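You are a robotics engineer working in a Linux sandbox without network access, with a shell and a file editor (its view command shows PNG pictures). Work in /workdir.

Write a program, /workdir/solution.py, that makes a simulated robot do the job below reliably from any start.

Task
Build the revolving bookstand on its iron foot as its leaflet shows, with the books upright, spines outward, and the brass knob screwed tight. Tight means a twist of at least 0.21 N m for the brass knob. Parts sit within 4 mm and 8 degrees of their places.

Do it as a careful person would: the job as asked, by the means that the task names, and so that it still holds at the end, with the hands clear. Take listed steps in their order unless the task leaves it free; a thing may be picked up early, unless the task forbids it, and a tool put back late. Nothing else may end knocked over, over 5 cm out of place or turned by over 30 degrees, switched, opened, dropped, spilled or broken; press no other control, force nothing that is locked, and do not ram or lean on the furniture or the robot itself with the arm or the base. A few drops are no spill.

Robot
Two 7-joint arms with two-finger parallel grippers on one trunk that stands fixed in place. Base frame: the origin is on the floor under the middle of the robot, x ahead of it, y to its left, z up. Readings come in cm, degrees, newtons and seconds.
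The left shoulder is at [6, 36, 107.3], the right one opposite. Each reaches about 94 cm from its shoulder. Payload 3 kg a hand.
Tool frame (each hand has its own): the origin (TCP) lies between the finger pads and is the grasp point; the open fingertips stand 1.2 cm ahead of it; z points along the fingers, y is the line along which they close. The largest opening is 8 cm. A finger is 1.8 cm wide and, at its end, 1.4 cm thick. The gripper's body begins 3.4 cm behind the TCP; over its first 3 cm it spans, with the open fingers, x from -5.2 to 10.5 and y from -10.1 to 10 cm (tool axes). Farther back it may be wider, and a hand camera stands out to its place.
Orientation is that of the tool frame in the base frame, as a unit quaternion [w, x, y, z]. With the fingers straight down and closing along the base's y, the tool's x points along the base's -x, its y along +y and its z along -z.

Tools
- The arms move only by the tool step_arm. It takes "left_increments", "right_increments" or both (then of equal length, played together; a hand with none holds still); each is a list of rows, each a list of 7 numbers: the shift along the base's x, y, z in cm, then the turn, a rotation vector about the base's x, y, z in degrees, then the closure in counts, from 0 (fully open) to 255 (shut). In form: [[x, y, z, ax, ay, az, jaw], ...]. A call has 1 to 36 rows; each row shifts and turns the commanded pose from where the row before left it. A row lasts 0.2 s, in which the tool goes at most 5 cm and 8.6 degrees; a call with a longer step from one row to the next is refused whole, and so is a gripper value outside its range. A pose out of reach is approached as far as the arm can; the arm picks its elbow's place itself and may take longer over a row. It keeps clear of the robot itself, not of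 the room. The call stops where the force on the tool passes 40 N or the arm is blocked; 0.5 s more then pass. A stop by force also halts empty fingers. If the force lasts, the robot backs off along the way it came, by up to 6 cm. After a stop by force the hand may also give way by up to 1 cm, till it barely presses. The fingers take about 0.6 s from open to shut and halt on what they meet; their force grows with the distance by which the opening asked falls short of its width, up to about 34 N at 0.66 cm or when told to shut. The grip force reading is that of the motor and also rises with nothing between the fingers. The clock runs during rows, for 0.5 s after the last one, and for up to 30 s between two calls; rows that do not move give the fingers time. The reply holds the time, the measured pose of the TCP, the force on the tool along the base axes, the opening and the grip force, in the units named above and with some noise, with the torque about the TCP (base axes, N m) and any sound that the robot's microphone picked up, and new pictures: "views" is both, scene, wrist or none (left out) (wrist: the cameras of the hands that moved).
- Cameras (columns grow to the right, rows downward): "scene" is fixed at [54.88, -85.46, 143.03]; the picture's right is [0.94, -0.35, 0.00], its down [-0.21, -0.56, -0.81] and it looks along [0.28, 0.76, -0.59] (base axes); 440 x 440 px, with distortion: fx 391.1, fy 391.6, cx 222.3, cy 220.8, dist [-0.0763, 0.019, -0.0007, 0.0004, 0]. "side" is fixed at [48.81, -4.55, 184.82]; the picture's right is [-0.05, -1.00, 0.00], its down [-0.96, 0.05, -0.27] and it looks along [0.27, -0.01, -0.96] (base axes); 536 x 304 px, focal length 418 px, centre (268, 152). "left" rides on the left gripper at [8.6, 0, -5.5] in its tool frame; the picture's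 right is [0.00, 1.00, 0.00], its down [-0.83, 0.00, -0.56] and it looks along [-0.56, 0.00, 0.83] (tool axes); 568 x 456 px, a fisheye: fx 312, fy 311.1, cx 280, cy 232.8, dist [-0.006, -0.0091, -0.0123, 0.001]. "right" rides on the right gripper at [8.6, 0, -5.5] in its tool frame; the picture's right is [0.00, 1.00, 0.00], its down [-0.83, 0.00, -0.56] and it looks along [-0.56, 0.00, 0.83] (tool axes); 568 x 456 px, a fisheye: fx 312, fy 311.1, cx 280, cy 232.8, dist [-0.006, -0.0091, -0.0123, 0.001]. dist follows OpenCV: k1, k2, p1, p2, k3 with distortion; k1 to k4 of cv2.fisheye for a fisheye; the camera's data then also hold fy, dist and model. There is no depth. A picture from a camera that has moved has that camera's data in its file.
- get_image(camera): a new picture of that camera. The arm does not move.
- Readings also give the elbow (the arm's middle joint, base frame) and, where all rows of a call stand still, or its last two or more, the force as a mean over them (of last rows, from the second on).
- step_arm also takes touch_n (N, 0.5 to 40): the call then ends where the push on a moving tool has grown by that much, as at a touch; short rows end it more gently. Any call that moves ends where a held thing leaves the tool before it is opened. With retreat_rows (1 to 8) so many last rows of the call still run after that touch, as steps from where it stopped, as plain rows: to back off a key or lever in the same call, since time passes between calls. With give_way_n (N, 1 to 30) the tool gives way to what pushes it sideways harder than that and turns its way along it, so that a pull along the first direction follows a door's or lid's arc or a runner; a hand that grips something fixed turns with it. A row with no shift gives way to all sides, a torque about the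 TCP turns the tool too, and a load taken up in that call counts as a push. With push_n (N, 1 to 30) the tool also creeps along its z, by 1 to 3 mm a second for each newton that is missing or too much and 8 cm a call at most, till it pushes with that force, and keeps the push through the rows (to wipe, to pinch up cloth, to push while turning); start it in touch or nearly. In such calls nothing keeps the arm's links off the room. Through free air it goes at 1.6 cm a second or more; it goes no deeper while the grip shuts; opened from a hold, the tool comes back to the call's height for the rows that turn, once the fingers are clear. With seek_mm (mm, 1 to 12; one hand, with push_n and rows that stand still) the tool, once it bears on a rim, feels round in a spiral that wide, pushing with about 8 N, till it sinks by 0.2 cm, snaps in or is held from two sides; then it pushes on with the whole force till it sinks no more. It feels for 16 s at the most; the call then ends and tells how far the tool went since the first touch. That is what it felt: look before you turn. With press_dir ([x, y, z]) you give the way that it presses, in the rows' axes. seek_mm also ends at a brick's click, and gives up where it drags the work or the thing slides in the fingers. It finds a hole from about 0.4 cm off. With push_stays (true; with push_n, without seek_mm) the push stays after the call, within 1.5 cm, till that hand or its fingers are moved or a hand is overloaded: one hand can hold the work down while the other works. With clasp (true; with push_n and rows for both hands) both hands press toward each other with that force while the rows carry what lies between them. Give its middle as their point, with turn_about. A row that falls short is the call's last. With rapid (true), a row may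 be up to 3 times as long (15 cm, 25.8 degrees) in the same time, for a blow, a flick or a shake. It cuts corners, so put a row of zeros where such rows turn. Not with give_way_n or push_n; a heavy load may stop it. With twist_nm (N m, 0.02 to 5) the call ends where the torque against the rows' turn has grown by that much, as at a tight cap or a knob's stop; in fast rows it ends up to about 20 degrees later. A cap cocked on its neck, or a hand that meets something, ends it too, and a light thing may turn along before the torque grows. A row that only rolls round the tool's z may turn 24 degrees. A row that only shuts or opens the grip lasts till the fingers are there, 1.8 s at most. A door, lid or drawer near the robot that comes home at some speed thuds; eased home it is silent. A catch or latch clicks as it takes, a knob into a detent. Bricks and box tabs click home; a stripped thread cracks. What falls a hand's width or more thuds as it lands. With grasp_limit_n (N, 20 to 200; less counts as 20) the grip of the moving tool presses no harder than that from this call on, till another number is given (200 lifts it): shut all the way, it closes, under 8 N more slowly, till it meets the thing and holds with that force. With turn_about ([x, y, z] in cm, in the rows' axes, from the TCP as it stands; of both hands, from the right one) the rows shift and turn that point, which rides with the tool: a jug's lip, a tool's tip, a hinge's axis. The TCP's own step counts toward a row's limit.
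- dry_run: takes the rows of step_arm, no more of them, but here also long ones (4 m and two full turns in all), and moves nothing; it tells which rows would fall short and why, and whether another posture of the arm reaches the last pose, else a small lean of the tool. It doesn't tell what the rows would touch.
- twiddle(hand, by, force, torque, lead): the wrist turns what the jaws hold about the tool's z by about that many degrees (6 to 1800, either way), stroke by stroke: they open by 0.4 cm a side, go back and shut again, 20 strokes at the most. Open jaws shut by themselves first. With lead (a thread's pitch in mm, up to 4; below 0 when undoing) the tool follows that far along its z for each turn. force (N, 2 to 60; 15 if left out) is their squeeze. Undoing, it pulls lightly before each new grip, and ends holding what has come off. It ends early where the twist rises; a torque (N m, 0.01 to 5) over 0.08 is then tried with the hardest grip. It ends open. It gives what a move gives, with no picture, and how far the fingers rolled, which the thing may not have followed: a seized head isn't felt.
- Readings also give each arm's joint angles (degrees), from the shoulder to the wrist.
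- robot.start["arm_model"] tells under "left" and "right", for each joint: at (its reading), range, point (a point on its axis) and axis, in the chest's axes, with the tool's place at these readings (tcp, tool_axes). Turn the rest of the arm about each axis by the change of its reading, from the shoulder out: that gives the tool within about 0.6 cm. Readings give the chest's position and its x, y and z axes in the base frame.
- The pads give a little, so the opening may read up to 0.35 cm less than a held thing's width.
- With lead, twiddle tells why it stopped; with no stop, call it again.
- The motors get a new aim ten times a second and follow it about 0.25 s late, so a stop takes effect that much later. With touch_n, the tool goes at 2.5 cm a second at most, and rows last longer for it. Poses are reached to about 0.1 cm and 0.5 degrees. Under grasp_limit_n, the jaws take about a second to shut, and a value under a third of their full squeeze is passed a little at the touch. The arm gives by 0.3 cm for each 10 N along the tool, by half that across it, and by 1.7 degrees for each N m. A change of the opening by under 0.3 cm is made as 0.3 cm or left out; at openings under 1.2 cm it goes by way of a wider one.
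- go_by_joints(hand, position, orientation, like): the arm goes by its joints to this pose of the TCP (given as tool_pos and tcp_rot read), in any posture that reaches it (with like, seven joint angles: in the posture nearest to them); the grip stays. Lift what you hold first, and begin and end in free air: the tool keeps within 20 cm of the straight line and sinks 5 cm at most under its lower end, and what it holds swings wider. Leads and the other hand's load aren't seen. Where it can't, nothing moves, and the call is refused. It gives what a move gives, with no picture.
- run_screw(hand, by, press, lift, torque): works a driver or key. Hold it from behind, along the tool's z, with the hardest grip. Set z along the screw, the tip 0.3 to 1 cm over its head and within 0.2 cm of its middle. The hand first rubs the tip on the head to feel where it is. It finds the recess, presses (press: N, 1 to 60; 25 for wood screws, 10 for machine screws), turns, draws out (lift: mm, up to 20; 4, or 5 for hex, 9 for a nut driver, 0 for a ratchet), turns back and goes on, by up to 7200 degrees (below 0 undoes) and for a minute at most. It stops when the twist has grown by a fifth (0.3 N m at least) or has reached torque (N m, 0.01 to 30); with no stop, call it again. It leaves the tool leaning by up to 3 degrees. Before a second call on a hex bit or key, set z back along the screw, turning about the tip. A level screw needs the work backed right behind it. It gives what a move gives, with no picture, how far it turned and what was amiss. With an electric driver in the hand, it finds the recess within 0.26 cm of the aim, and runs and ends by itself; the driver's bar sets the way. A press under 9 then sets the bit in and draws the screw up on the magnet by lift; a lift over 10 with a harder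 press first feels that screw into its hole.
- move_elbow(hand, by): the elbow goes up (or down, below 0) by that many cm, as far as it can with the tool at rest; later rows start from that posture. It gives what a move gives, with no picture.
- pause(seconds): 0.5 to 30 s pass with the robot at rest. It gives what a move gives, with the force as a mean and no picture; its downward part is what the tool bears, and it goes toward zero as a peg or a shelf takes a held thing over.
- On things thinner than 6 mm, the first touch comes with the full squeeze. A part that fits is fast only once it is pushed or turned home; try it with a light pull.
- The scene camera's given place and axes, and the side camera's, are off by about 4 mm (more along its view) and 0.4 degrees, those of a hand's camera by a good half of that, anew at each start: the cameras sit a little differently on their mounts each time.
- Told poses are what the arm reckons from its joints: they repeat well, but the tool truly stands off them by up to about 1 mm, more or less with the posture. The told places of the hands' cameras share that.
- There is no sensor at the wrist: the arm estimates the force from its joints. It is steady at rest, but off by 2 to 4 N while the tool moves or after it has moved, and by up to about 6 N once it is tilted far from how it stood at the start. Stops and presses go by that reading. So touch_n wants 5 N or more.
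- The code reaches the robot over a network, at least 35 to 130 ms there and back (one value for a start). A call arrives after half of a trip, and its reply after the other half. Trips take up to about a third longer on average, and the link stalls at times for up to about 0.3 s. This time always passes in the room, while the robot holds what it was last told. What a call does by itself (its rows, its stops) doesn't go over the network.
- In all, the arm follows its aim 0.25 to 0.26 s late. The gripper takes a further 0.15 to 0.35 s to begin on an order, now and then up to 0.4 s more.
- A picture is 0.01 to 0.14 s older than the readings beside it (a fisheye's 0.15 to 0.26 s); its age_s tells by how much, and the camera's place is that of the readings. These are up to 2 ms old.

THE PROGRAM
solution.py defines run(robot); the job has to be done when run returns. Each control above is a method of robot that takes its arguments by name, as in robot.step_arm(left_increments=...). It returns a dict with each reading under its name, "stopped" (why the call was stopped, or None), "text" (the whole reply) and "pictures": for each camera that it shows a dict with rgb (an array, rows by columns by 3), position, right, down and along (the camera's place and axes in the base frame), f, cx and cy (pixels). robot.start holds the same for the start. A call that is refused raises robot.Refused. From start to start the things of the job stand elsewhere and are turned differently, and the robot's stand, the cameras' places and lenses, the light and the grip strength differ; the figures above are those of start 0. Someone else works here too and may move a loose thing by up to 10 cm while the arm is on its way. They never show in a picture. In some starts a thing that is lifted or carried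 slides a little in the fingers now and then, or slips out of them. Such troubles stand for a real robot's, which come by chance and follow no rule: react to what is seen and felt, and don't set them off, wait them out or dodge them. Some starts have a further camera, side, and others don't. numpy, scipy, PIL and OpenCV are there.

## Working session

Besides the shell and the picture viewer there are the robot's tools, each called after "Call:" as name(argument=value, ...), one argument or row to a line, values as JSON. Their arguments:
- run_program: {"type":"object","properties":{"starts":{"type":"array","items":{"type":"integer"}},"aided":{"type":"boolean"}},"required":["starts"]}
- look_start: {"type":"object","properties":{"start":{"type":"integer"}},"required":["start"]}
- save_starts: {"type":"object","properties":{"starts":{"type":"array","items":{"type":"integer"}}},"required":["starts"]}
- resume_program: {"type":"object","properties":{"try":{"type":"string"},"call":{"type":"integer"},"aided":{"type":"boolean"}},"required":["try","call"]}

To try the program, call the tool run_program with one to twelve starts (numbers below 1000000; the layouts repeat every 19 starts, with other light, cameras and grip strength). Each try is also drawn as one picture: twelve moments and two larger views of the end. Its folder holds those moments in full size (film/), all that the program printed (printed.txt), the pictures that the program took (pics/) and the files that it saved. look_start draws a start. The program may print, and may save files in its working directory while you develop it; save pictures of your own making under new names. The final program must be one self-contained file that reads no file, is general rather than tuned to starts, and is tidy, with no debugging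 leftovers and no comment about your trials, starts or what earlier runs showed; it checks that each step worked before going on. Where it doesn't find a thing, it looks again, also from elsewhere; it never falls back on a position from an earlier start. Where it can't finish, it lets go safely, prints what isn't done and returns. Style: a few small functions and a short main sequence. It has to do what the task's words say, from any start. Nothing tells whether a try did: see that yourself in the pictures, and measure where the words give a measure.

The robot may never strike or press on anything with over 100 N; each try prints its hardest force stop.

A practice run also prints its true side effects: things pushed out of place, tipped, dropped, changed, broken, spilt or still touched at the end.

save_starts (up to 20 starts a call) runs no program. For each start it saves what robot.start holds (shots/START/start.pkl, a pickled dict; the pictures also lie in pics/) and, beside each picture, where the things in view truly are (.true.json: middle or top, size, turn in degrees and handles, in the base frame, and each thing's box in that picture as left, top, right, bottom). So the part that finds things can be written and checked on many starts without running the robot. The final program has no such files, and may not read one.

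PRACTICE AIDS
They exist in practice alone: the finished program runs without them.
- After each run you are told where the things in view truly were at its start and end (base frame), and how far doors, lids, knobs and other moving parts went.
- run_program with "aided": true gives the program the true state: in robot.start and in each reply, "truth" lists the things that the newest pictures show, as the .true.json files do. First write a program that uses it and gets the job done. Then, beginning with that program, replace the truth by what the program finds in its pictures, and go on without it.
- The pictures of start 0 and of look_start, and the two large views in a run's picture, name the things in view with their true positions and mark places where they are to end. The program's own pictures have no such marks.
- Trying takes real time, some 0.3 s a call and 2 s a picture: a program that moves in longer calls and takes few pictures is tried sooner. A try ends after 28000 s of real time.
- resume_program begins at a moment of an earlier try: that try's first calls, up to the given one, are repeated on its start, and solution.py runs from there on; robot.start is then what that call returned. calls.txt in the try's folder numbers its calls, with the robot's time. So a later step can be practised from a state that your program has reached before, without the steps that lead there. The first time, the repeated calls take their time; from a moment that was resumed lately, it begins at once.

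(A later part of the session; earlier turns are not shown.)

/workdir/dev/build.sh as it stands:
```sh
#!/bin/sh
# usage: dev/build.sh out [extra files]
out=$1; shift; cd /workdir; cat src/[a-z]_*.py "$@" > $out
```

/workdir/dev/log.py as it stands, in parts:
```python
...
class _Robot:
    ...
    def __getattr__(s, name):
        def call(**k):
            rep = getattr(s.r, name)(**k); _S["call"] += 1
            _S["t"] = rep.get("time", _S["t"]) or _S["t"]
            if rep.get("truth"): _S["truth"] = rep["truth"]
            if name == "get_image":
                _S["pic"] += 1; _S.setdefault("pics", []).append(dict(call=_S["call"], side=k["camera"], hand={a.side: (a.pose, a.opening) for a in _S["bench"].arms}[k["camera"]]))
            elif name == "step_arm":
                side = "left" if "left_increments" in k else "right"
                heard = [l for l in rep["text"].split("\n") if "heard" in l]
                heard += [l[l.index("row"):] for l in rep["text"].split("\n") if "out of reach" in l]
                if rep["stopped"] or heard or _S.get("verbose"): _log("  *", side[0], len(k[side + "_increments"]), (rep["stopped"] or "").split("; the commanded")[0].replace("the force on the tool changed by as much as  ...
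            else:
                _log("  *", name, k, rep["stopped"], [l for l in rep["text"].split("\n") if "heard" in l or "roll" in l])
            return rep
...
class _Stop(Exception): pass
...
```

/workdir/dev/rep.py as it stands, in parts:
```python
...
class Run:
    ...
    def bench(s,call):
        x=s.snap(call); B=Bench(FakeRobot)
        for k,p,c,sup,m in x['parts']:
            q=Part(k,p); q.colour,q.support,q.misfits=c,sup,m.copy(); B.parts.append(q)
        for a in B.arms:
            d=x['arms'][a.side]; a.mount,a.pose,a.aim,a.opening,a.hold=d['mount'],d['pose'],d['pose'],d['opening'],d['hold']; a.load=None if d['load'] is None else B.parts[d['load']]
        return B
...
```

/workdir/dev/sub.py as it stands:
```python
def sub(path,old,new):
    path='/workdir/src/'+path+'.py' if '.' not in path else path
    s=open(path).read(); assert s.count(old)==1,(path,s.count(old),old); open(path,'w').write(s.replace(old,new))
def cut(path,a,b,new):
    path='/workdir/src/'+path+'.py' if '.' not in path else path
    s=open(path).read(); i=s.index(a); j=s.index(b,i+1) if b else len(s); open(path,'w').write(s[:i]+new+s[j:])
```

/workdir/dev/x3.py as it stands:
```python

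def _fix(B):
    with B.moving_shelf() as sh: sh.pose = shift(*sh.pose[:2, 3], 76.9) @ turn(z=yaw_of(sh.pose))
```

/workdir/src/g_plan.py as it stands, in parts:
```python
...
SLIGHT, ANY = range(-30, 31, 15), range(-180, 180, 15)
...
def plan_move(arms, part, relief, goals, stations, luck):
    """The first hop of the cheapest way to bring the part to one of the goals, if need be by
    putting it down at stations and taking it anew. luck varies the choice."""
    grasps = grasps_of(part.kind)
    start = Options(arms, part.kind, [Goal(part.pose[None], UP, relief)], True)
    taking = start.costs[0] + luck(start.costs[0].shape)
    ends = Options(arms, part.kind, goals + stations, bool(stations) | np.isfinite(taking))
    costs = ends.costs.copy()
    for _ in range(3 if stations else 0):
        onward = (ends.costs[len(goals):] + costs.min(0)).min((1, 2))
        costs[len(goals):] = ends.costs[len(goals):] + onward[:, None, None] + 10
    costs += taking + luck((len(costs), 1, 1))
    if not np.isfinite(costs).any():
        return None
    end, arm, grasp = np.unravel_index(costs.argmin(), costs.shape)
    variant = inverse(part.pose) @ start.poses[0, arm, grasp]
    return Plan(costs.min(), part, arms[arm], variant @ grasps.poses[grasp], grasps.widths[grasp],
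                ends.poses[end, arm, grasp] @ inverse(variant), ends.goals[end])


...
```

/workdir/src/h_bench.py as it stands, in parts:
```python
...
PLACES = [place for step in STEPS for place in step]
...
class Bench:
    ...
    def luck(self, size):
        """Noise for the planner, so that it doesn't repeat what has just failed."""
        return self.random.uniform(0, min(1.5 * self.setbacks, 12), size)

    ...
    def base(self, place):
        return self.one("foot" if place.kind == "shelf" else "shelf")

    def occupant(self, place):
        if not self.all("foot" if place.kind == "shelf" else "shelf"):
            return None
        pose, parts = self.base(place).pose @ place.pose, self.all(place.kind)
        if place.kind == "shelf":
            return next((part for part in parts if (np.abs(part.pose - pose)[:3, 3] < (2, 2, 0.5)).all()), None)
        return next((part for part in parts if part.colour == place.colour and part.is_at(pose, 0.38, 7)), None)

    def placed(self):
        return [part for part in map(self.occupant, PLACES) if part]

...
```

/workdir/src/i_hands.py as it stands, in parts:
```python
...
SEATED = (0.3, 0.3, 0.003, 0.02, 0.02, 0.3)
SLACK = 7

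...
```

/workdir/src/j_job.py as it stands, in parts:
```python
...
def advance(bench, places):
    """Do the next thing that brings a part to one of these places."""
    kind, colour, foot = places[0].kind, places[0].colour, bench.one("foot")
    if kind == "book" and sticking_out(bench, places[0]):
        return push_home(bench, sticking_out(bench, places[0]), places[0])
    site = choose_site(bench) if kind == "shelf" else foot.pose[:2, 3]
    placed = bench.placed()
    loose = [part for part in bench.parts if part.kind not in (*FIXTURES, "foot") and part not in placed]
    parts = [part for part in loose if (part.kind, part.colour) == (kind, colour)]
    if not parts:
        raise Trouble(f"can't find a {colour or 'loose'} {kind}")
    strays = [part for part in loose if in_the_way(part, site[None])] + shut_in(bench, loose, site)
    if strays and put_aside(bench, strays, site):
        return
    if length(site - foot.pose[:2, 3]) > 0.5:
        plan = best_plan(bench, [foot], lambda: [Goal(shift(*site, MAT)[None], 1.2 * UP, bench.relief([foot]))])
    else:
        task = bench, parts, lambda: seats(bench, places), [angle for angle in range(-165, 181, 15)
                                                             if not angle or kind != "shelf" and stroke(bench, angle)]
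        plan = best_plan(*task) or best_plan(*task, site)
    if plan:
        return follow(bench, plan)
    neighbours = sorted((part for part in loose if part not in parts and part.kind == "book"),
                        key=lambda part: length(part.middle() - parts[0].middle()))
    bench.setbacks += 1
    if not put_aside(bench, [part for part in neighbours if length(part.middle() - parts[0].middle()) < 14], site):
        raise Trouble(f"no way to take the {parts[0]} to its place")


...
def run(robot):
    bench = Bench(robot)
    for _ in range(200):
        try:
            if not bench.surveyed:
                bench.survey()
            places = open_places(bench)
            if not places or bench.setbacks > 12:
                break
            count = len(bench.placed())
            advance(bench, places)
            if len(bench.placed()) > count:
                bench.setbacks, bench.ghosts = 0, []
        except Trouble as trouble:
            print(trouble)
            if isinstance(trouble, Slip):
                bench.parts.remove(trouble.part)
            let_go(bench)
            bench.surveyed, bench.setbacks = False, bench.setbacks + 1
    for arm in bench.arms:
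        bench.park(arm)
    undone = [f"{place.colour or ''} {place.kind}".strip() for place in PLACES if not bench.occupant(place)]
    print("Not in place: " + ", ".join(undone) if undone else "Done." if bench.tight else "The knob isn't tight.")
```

```bash
cd /workdir/dev && cat > lg.sh <<'E'
#!/bin/sh
# usage: [W=width N=maxlines X=exclude G=include S=skip] lg.sh run  -> compact log (capped)
sed 's/the force on the tool changed by as much as was asked; the commanded pose now lies on the row.s line, as far along as the tool got/TOUCH/; s/stopped in //; s/ ([a-z]* hand)://; s/  */ /g' $(ls -d /workdir/runs/$1* | head -1)/log.txt | grep -v -E "${X:-look_at_load|steer|pick w|-> pick True}" | grep -E "${G:-.}" | tail -n ${S:-+1} | head -${N:-50} | cut -c1-${W:-150}
E
python3 - <<'E'
from sub import *
sub('g_plan','''    costs = ends.costs.copy()
    for _ in range(3 if stations else 0):''','''    costs = ends.costs.copy()
    costs[len(goals):] = np.inf
    for _ in range(3 if stations else 0):''')
sub('i_hands','SLACK = 7','SLACK = 11')
sub('j_job','''    placed = bench.placed()
    loose''','''    placed = bench.placed()
    for place in filter(bench.occupant, PLACES[1:-2]):
        bench.occupant(place).pose = bench.base(place).pose @ place.pose
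    loose''')
sub('j_job','''            count = len(bench.placed())
            advance(bench, places)
''','''            count, bench.setbacks = len(bench.placed()), bench.setbacks + 0.2
            advance(bench, places)
''')
sub('h_bench','min(1.5 * self.setbacks, 12)','np.clip(1.5 * (self.setbacks - 0.7), 0, 12)')
sub('log.py','''_S["call"] += 1
''','''_S["call"] += 1
            if _S["call"] > globals().get("_MAX_CALLS", 1500): raise _Stop()
''')
E
sed -n 549,553p ../runs/032_start19/calls.txt; rm -rf ../keep/028_start19; python3 res.py 032 303 x3.py
```

```text
549 950.3 s step_arm
550 952.4 s step_arm
551 954.4 s step_arm
552 954.4 s get_image
553 961.5 s step_arm
state of confirm 303
```

```bash
cd /workdir; ls; wc -l src/*
```

```text
dev
keep
pics
runs
shots
solution.py
src
start0
v
   92 src/a_base.py
  150 src/b_shapes.py
  274 src/c_vision.py
  107 src/d_arm.py
   61 src/e_books.py
  103 src/f_find.py
  153 src/g_plan.py
  205 src/h_bench.py
  217 src/i_hands.py
  229 src/j_job.py
 1591 total
```

Call:
resume_program(
  try="032_start19",
  call=551,
  aided=true,
)

```text
start 19: the program ran to its end; ended at 1331 s after 129 calls; force stops 0; side effects: none; picture: runs/033_start19/film.png
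truly, at the start (base frame, cm): iron foot middle [74.1, -4.2, 77.4], turned -142.0 degrees; turning shelf middle [81.0, 15.0, 81.6], turned -88.0 degrees; divider panel middle [73.5, 29.5, 79.8], turned -90.0 degrees; divider panel middle [77.8, 29.5, 79.8], turned -90.0 degrees; divider panel middle [82.1, 29.5, 79.8], turned -90.0 degrees; divider panel middle [86.4, 29.5, 79.8], turned -90.0 degrees; corner post middle [73.5, -42.0, 80.1], turned -90.0 degrees; corner post middle [77.8, -42.0, 80.1], turned -90.0 degrees; corner post middle [82.1, -42.0, 80.1], turned -90.0 degrees; corner post middle [86.4, -42.0, 80.1], turned -90.0 degrees; red miniature book middle [60.0, 12.1, 78.7], turned 31.0 degrees; red miniature book middle [60.6, -32.8, 78.7], turned -90.0 degrees; blue miniature book middle [72.4, -23.7, 78.7], turned 62.0 degrees; blue miniature book middle [69.0, 25.9, 78.7], turned -13.0 degrees; yellow miniature book middle [57.6, -6.2, 78.7], turned 137.0 degrees; yellow miniature book middle [70.3, -32.3, 78.7], turned -177.0 degrees
truly, at the end (base frame, cm): iron foot middle [74.1, -4.2, 77.4], turned -142.0 degrees; turning shelf middle [74.0, -4.1, 83.6], turned -4.0 degrees; divider panel middle [69.5, -4.9, 82.0], turned 176.0 degrees; divider panel middle [74.8, -8.6, 82.0], turned -94.0 degrees; divider panel middle [73.3, 0.4, 82.0], turned 86.0 degrees; corner post middle [68.0, 3.0, 82.1], turned -79.0 degrees; corner post middle [80.1, -11.2, 82.1], turned 52.0 degrees; corner post middle [81.1, 2.0, 82.1], turned -122.0 degrees; corner post middle [67.0, -10.2, 82.1], turned 142.0 degrees; red miniature book middle [78.6, -0.1, 82.1], turned 176.0 degrees; red miniature book middle [75.5, 0.1, 82.1], turned 176.0 degrees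; blue miniature book middle [69.4, 0.7, 82.1], turned -93.0 degrees; blue miniature book middle [69.3, -2.3, 82.1], turned -93.0 degrees; yellow miniature book middle [72.6, -8.3, 82.1], turned -6.0 degrees; yellow miniature book middle [69.5, -8.0, 82.1], turned -5.0 degrees; green miniature book middle [78.2, -5.3, 82.1], turned 86.0 degrees
Done.
```

```bash
cd /workdir; sh dev/lg.sh 033; cat dev/lg.sh
```

```text
 0 c0 follow right yellow book SPIN -15 cost 4.3 [70.34 -32.34 74.90 y92.7 t0.0] -> [71.11 -11.04 78.30 y-78.2 t0.0]
 0 c0 turn_stand 
 962 c4 -> confirm shelf [74.02 -4.22 76.90 y117.0 t0.0] s0.68/49 T[ 0.02 -0.02 -0.03]
 968 c9 -> turn_stand -15 shelf [74.04 -4.21 76.90 y101.9 t0.0] s0.61/70 T[ 0.04 -0.01 -0.03]
 968 c9 follow right yellow book SPIN -15 cost 4.3 [70.34 -32.34 74.90 y92.7 t0.0] -> [69.48 -10.13 78.30 y-93.1 t0.0]
 968 c9 turn_stand 
 973 c13 -> confirm shelf [74.07 -4.19 76.90 y102.0 t0.0] s0.75/46 T[ 0.07 0.01 -0.03]
 980 c18 -> turn_stand -15 shelf [74.03 -4.18 76.90 y87.9 t0.0] s0.61/70 T[-0.07 0.02 -0.03]
 980 c18 follow right yellow book PLACE cost 0.0 [70.34 -32.34 74.90 y92.7 t0.0] -> [69.57 -10.18 78.30 y-92.1 t0.0]
 992 c23 -> confirm yellow book [70.32 -32.30 74.90 y93.0 t0.0] s0.81/35 T[ 0.02 -0. 0. ]
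1004 c28 slide_in 
1004 c29 -> sight shelf [73.99 -4.22 76.90 y87.4 t0.0] s0.75/20 T[-0.1 -0.02 -0.03] | rel [6.78 0.12 0.36 y0.4 t0.5]
1012 c35 -> confirm yellow book [69.52 -10.21 78.30 y-92.7 t0.0] s0.79/35 T[ 0.02 -0.01 -0. ]
1012 c35 push_home 
1021 c41 -> confirm yellow book [69.63 -8.46 78.30 y-92.8 t0.0] s0.68/17 T[ 0.03 -0.36 -0. ]
1021 c41 follow right top PLACE cost 2.0 [87.94 -28.69 74.90 y5.4 t0.1] -> [74.05 -4.07 86.90 y-2.8 t0.0]
1027 c44 -> confirm shelf [74.10 -4.18 76.90 y87.1 t0.0] s0.66/55 T[ 0. 0.02 -0.03]
1034 c48 -> confirm top [87.91 -28.75 74.90 y5.2 t0.1] s0.77/78 
1046 c54 insert 
1046 c55 -> sight shelf [74.10 -4.18 76.90 y87.1 t0.0] s0.00/0 T[ 0. 0.02 -0.03] | rel [-0.05 -0.09 4.27 y-90.2 t0.4]
1047 c57 -> sight shelf [74.10 -4.18 76.90 y87.1 t0.0] s0.00/0 T[ 0. 0.02 -0.03] | rel [0.04 -0.03 3.81 y-90.2 t0.1]
1055 c64 -> height_over 0.02 F[0.4 0.8 0.2]
1057 c67 -> confirm top [74.09 -4.15 86.90 y-2.7 t0.0] s0.92/78 
1057 c67 follow left knob PLACE cost 3.5 [55.91 -27.66 74.49 y-92.3 t17.0] -> [74.10 -4.15 89.07 y116.3 t0.0]
1074 c72 -> confirm knob [55.84 -27.62 74.49 y-88.9 t17.0] s0.59/27 
1087 c77 screw_on 
1094 c78 steady_stand 
1105 c82 insert 
1105 c83 -> sight shelf [74.14 -4.02 76.90 y86.5 t0.0] s0.67/39 T[ 0.04 0.18 -0.03] | rel [0.07 -0.02 2.16 y-105.6 t3.1]
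1106 c85 -> sight shelf [74.10 -4.01 76.90 y86.9 t0.0] s0.65/38 T[ 0. 0.19 -0.03] | rel [-0.07 -0.02 1.82 y-106.1 t0.5]
1108 c87 * l 7 row 3 TOUCH [74.15, -3.98, 91.63] F [1.2, 0.1, 2.2] o 2.91
1108 c88 -> height_over 1.22 F[1.2 0.1 2.2]
1110 c90 -> sight shelf [74.08 -4.04 76.90 y86.8 t0.0] s0.62/39 T[-0.02 0.16 -0.03] | rel [0.05 -0.02 1.74 y-105.5 t0.7]
1112 c92 * l 7 row 5 TOUCH [74.07, -4.14, 91.17] F [1.6, 0.5, 1.7] o 2.89
1112 c93 -> height_over 0.76 F[1.6 0.5 1.7]
1182 c96 * twiddle {'hand': 'left', 'by': 1080, 'lead': 1.25, 'torque': 0.28} None ['fingers rolled: 890.0']
1243 c97 * twiddle {'hand': 'left', 'by': 1080, 'lead': 1.25, 'torque': 0.28} None ['fingers rolled: 890.0']
1268 c98 * twiddle {'hand': 'left', 'by': 1080, 'lead': 1.25, 'torque': 0.28} the twist at the wrist rose to the torque asked for ['fingers rolled: 10
1331 c129 recognise 12 views
1331 c129 -> recognise True placed 19; weak/tilted: 
1331 c129 END cpu 8 pics 35
#!/bin/sh
# usage: [W=width N=maxlines X=exclude G=include S=skip] lg.sh run  -> compact log (capped)
sed 's/the force on the tool changed by as much as was asked; the commanded pose now lies on the row.s line, as far along as the tool got/TOUCH/; s/stopped in //; s/ ([a-z]* hand)://; s/  */ /g' $(ls -d /workdir/runs/$1* | head -1)/log.txt | grep -v -E "${X:-look_at_load|steer|pick w|-> pick True}" | grep -E "${G:-.}" | tail -n ${S:-+1} | head -${N:-50} | cut -c1-${W:-150}
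```

View /workdir/runs/033_start19/film.png

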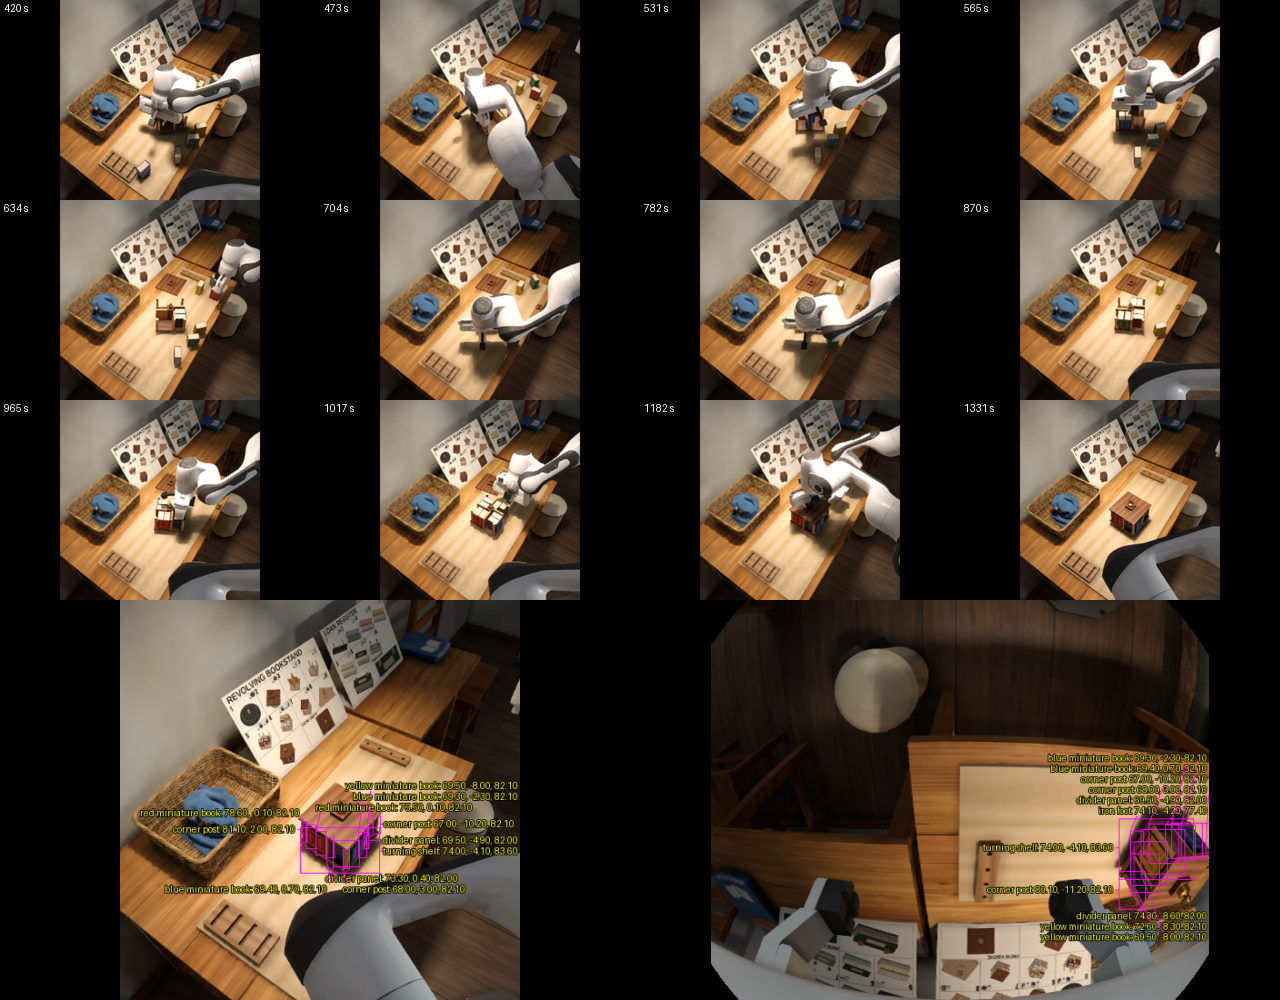

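```bash
cd /workdir; cat src/a_base.py src/b_shapes.py src/d_arm.py
```

```text
"""Build the revolving bookstand with two arms and their hand cameras.

Lengths are in cm and angles in degrees, in the base frame; poses are 4 x 4 matrices.
"""
import collections
import contextlib
import functools
import itertools

import cv2
import numpy as np
from scipy import linalg, ndimage, optimize, spatial
from scipy.spatial.transform import Rotation


class Trouble(Exception):
    """A step didn't go as planned."""


class Slip(Trouble):
    def __init__(self, part):
        super().__init__(f"the {part} slipped out of the fingers")
        self.part = part


# ---------------------------------------------------------------- geometry

def shift(x=0.0, y=0.0, z=0.0):
    pose = np.eye(4)
    pose[:3, 3] = x, y, z
    return pose


def turn(x=0.0, y=0.0, z=0.0):
    """The pose of a rotation vector."""
    pose = np.eye(4)
    pose[:3, :3] = Rotation.from_rotvec([x, y, z], degrees=True).as_matrix()
    return pose


def spins(step, stop=360):
    return np.array([turn(z=angle) for angle in np.arange(0, stop, step)])


def carry_points(pose, points):
    return points @ np.swapaxes(pose[..., :3, :3], -1, -2) + pose[..., None, :3, 3]


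def nudged(pose, step):
    """The pose shifted by step[:3] and turned about its own origin by step[3:]."""
    moved = turn(*step[3:]) @ pose
    moved[:3, 3] = pose[:3, 3] + step[:3]
    return moved


def step_between(start, end):
    spin = Rotation.from_matrix(end[:3, :3] @ start[:3, :3].T)
    return np.r_[end[:3, 3] - start[:3, 3], spin.as_rotvec(degrees=True)]


def length(vectors):
    return np.linalg.norm(vectors, axis=-1)


def unit(vectors):
    return vectors / np.maximum(length(vectors), 1e-9)[..., None]


def dot(a, b):
    return np.sum(a * b, axis=-1)


def wrap(angle, period=360):
    return (angle + period / 2) % period - period / 2


def tilt_of(pose):
    return np.degrees(np.arccos(np.clip(pose[..., 2, 2], -1, 1)))


def yaw_of(pose):
    return np.degrees(np.arctan2(pose[..., 1, 0] - pose[..., 0, 1], pose[..., 0, 0] + pose[..., 1, 1]))


UP = np.array([0.0, 0.0, 1.0])
FINGERS_DOWN = np.diag([-1.0, 1.0, -1.0, 1.0])
inverse = np.linalg.inv


def hand_pose(x, y, z, yaw=0.0, pitch=0.0):
    """Fingers down and the camera looking towards yaw; pitch leans the fingertips that way too."""
    return shift(x, y, z) @ turn(z=yaw) @ turn(y=-pitch) @ FINGERS_DOWN


# ---------------------------------------------------------------- shapes

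TABLE, MAT, BASKET = 74.05, 74.9, 84.0
ROUND = np.array([(np.cos(a), np.sin(a)) for a in np.radians(np.arange(0, 360, 15))])
SQUARE = np.array([(1, 1), (-1, 1), (-1, -1), (1, -1)], float)


def patch(xs, ys, zs):
    return np.stack(np.meshgrid(xs, ys, zs), -1).reshape(-1, 3).astype(float)


def box_points(middle, half, spacing):
    """Points all over the faces of a box."""
    grid = patch(*(np.linspace(-h, h, int(2 * h / spacing) + 2) for h in half))
    return middle + grid[(np.abs(grid) >= half).any(1)]


def inside(points, boxes, margin=0.0):
    return (np.abs(points[..., None, :] - boxes[:, 0]) < boxes[:, 1] + margin).all(-1).any(-1)


class Shape:
    """A part's edges, points on its surface, and boxes inside it that hide what lies behind.

    A body is an outline, scaled by a profile of (size, height) from bottom to top. A mark is the
    rim (outline, height) of a hole. The part looks the same after each turn by period."""

    def __init__(self, period, bodies, marks=()):
        self.period, self.edges, self.cloud, self.cores = period, [], [], []
        for outline, profile in bodies:
            self.add_body(outline, np.array([(0, profile[0][1]), *profile, (0, profile[-1][1])], float))
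        for outline, height in marks:
            corners = np.c_[outline, np.full(len(outline), height)]
            for start, end in zip(corners, np.roll(corners, -1, 0)):
                self.add_edge(start, end, UP, UP, True)
        self.points, self.tangents, self.one_face, self.other_face, self.sharp, self.weights = (
            np.array(column) for column in zip(*self.edges))
        self.cloud, self.cores = np.vstack(self.cloud), np.array(self.cores)
        self.height, self.radius = self.cloud[:, 2].max(), length(self.cloud - self.cloud.mean(0)).max()
        self.sparse = self.cloud[np.unique(np.round(self.cloud / 0.6), axis=0, return_index=True)[1]]
        self.inner = np.vstack([middle + patch(*(np.linspace(-h, h, int(4 * h) + 4)[1:-1] for h in half))
                                for middle, half in self.cores])
        self.flips = np.array([np.eye(4), turn(z=180), *(shift(z=self.height) @ [turn(x=180), turn(y=180)])])

    def add_edge(self, start, end, one_face, other_face, sharp=False):
        span = length(end - start)
        count = int(np.ceil(span / 0.6))
        for share in (np.arange(count) + 0.5) / max(count, 1):
            self.edges.append((start + share * (end - start), unit(end - start), one_face, other_face,
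                               sharp or one_face @ other_face < 0.6, span / count))

    def add_body(self, outline, profile):
        mesh = np.array([np.c_[size * outline, np.full(len(outline), z)] for size, z in profile])
        ahead = np.roll(mesh, -1, 1)
        faces = unit(np.cross(ahead[1:] - mesh[:-1], mesh[1:] - ahead[:-1]))
        for i, k in np.ndindex(faces.shape[:2]):
            if i:
                self.add_edge(mesh[i, k], ahead[i, k], faces[i - 1, k], faces[i, k])
            if profile[i + 1, 1] > profile[i, 1]:
                self.add_edge(mesh[i, k], mesh[i + 1, k], faces[i, k - 1], faces[i, k])
            quad = np.array([[mesh[i, k], ahead[i, k]], [mesh[i + 1, k], ahead[i + 1, k]]])
            across, along = (int(length(np.diff(quad, axis=axis)).max() / 0.22) + 2 for axis in (1, 0))
            self.cloud.append(np.linspace(*np.linspace(quad[:, 0], quad[:, 1], across, axis=1), along).reshape(-1, 3))
        inner = outline.max(0) * (1 if len(outline) == 4 else 0.68)
        for (size, low), (next_size, high) in zip(profile, profile[1:]):
            if high > low + 0.3:
                self.cores.append([(0, 0, (low + high) / 2), (*inner * min(size, next_size), (high - low) / 2)])

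    def outline(self, pose, eye):
        """Points, tangents and lengths of the edges that face the eye."""
        sight = carry_points(inverse(pose), eye[None]) - self.points
        one, other = dot(self.one_face, sight) > 0, dot(self.other_face, sight) > 0
        shown = np.where(self.sharp, one | other, one != other)
        return carry_points(pose, self.points[shown]), self.tangents[shown] @ pose[:3, :3].T, self.weights[shown]

    def resting(self, rotation, floor=MAT):
        return shift(z=floor - (self.cloud @ rotation[2, :3]).min()) @ rotation


def slab(width, thickness, height):
    return Shape(180, [(SQUARE * [width / 2, thickness / 2], [(1, 0), (1, height)])])


QUARTERS = spins(90)
SOCKETS = [(outline @ quarter[:2, :2].T, 1.38) for quarter in QUARTERS
           for outline in (SQUARE * [2.85, 0.44] + [4.5, 1.1], ROUND * 0.41 + 6.6)]
SHAPES = {
    "table": Shape(180, [(SQUARE, [(1, -1), (1, 0)])], [(SQUARE * [21, 48.5], 0)]),
    "mat": slab(32.8, 81.9, MAT - TABLE),
    "divider rack": slab(16.9, 7.6, 1.25),
    "post rack": slab(16.9, 4, 1.33),
    "shelf": Shape(90, [(SQUARE, [(7.48, 0), (7.48, 1.38), (1.48, 1.38), (1.48, 10), (0.88, 10), (0.88, 11.75), (0.74, 12)]),
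                        (ROUND, [(0.38, 12), (0.38, 13.35)])], SOCKETS),
    "top": Shape(90, [(SQUARE, [(7.48, 0), (7.48, 0.78), (1.98, 0.78), (1.98, 2.16)])], [(SQUARE * 0.95, 2.16)]),
    "foot": Shape(0, [(ROUND, [(6.18, 0), (6.18, 0.5), (4.53, 1.75), (4.53, 2), (0.58, 2), (0.58, 4.85), (0.4, 5.08)])]),
    "stand": Shape(0, [(ROUND, [(9, 2), (9, 12.8)])]),
    "book": slab(5.45, 2.95, 7.6),
    "divider": slab(5.55, 0.78, 9.46),
    "post": Shape(0, [(ROUND, [(0.3, 0), (0.39, 0.1), (0.39, 0.9), (0.64, 0.9), (0.64, 1.8), (0.51, 2.1), (0.62, 4.6),
                               (0.52, 8.15), (0.64, 8.45), (0.64, 9.4)])]),
    "knob": Shape(0, [(ROUND, [(1.49, 0), (1.49, 1.4), (0.65, 1.69), (0.58, 2.16), (0.85, 2.74), (0.71, 3.1), (0.16, 3.56)])]),
}


def hand_boxes(opening):
    """The hand as boxes (middle, half size) in its tool frame."""
    boxes = [[(0, 0, -7), (2.1, 10.3, 3.6)], [(-3.7, 0, -6.7), (1.6, 2, 2.1)], [(8.95, 0, -6.9), (1.75, 1.3, 1.95)],
             [(0, 0, -15), (4.6, 4.6, 4.5)]]
    for side in (1, -1):
        for out, z, half in ((0.75, 0.2, (0.9, 0.75, 1.02)), (1.4, -1.4, (1, 0.8, 0.6)), (1.75, -2.7, (1.1, 0.95, 0.7))):
            boxes.append([(0, side * (opening / 2 + out), z), half])
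    return np.array(boxes)


class Part:
    def __init__(self, kind, pose):
        self.kind, self.shape, self.pose, self.colour = kind, SHAPES[kind], pose, None
        self.support, self.seen, self.misfits = 0.0, 0.0, np.zeros((4, 4))

    def __str__(self):
        return f"{self.colour} {self.kind}" if self.colour else self.kind

    def middle(self):
        return self.pose[:3, 3] + self.pose[:3, 2] * self.shape.height / 2

    def cloud(self):
        return carry_points(self.pose, self.shape.cloud)

    def overlaps(self, other):
        """Whether the two would be inside each other."""
        small, large = sorted((self, other), key=lambda part: len(part.shape.inner))
        return inside(carry_points(inverse(large.pose) @ small.pose, small.shape.inner), large.shape.cores).mean() > 0.25

    def is_at(self, pose, distance, angle):
        """Whether the part has this pose, or one that looks the same."""
        if length(self.middle() - pose[:3, 3] - pose[:3, 2] * self.shape.height / 2) > distance:
            return False
        turns = inverse(pose) @ self.pose @ symmetries(self.kind)
        return ((tilt_of(turns) < angle) & (np.abs(yaw_of(turns)) < (angle if self.shape.period else 180))).any()


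@functools.cache
def symmetries(kind):
    """The changes of a part's pose that make no difference."""
    shape = SHAPES[kind]
    if kind in ("book", "divider"):
        return shape.flips[:1 if kind == "book" else 4]
    return spins(shape.period or 15)


# ---------------------------------------------------------------- arms

class Arm:
    """One arm: where it can go, and moves that keep track of its commanded pose."""

    UPPER, FORE, FORE_BEND, WRIST_OFFSET, WRIST_TO_TCP = 32.66, 39.28, 12.1, 8.8, 21.04

    def __init__(self, robot, side):
        self.robot, self.side = robot, side
        self.sign = 1 if side == "left" else -1
        model = robot.start["arm_model"][side]
        self.shoulder = np.add(robot.start["chest position"], model["point"][0])
        self.roll_range = model["range"][6]
        self.jaw, self.mount = 0, np.eye(4)
        self.load = self.hold = self.source = None
        self.read(robot.start)
        self.aim = self.pose

    def read(self, reply):
        w, x, y, z = reply[self.side + "_tcp_rot"]
        self.pose = shift(*reply[self.side + "_tool_pos"])
        self.pose[:3, :3] = Rotation.from_quat([x, y, z, w]).as_matrix()
        self.opening = reply[self.side + "_opening"]
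        self.force = np.array(reply[self.side + "_ft_force"])
        self.roll = reply[self.side + "_joint angles"][6]
        self.stopped = reply["stopped"] or ("out of reach" if "hand out of reach" in reply["text"] else None)
        if self.load:
            self.load.pose = self.pose @ self.hold

    def posture(self, poses):
        """With the elbow up: the wrist's distance from the shoulder, its bend and its roll."""
        fingers = poses[..., :3, 2]
        flange = poses[..., :3, 3] - self.WRIST_TO_TCP * fingers - self.shoulder
        forearm = unit(flange * [1, 1, 0]) - 0.6 * UP
        for _ in range(4):
            outward = unit(forearm - dot(forearm, fingers)[..., None] * fingers)
            wrist = flange - self.WRIST_OFFSET * outward
            span = length(wrist)
            cosine = (span ** 2 + self.FORE ** 2 - self.UPPER ** 2) / (2 * span * self.FORE)
            slope = np.arcsin(wrist[..., 2] / span) - np.arccos(np.clip(cosine, -1, 1)) - np.radians(self.FORE_BEND)
            forearm = unit(wrist * [1, 1, 0]) * np.cos(slope)[..., None] + UP * np.sin(slope)[..., None]
        bend = np.degrees(np.arccos(np.clip(dot(forearm, fingers), -1, 1)))
        roll = np.degrees(np.arctan2(-dot(outward, poses[..., :3, 1]), -dot(outward, poses[..., :3, 0])))
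        middle = np.mean(self.roll_range)
        return span, bend, middle + wrap(self.sign * roll - middle)

    def reaches(self, poses, reserve=0.7):
        span, bend, roll = self.posture(poses)
        low, high = self.roll_range
        return (span < self.UPPER + self.FORE - reserve) & (bend > 14) & (roll > low + 8) & (roll < high - 8)

    def coordinates(self, pose):
        """Position, lean and yaw of a hand pose, the yaw unwound as the wrist has to take it."""
        upright = pose @ FINGERS_DOWN
        bearing = pose[:2, 3] - self.shoulder[:2]
        rough = np.degrees(np.arctan2(bearing[1], bearing[0])) + self.sign * self.posture(pose)[2]
        lean = unit(np.cross(UP, upright[:3, 2]))[:2] * tilt_of(upright)
        return np.r_[pose[:3, 3], lean, rough + wrap(yaw_of(upright) - rough)]

    def between(self, start, end, stride=2.5):
        """Poses from start to end, a row apart."""
        first, last = self.coordinates(start), self.coordinates(end)
        count = int(np.ceil(max(length((last - first)[:3]) / stride, length((last - first)[3:]) / 7.5, 1)))
        steps = np.linspace(first, last, count + 1)[1:]
        leans = Rotation.from_rotvec(steps[:, 3:] * [1, 1, 0], degrees=True)
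        poses = np.tile(np.eye(4), (count, 1, 1))
        poses[:, :3, :3] = (leans * Rotation.from_rotvec(steps[:, 3:] * UP, degrees=True)).as_matrix()
        poses[:, :3, 3] = steps[:, :3]
        return poses @ FINGERS_DOWN

    def rows(self, legs, stride):
        rows, last = [], self.aim
        for leg in legs:
            poses = np.reshape(leg, (-1, 4, 4))
            for waypoint in [*poses, poses[-1]]:
                for pose in self.between(last, waypoint, stride):
                    rows.append([*map(float, step_between(last, pose)), self.jaw])
                    last = pose
        return rows, last

    def move(self, *legs, stride=3.5, **options):
        """Go along the legs, each one pose or several, with a short halt after each. Tells whether
        the hand got to the end."""
        rows, end = self.rows(legs or [self.aim], stride)
        for first in range(0, len(rows), 36):
            self.read(self.robot.step_arm(**{self.side + "_increments": rows[first:first + 36]}, **options))
            if self.stopped:
                break
        off = length(step_between(self.pose, end).reshape(2, 3))
        self.aim = self.pose if self.stopped or (off > (0.12, 0.7)).any() else end
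        if self.load and self.opening < 0.3:
            lost, self.load = self.load, None
            raise Slip(lost)
        return not self.stopped and (off < (0.7, 3)).all()

    def go(self, *legs, **options):
        if not self.move(*legs, **options):
            raise Trouble(f"the {self.side} hand didn't get through ({self.stopped})")

    def grip(self, opening):
        self.jaw = int(np.clip(round(255 * (1 - opening / 8)), 0, 255))
        self.move()

    def view(self):
        return View(self.robot.get_image(camera=self.side)["pictures"][self.side], self)
```

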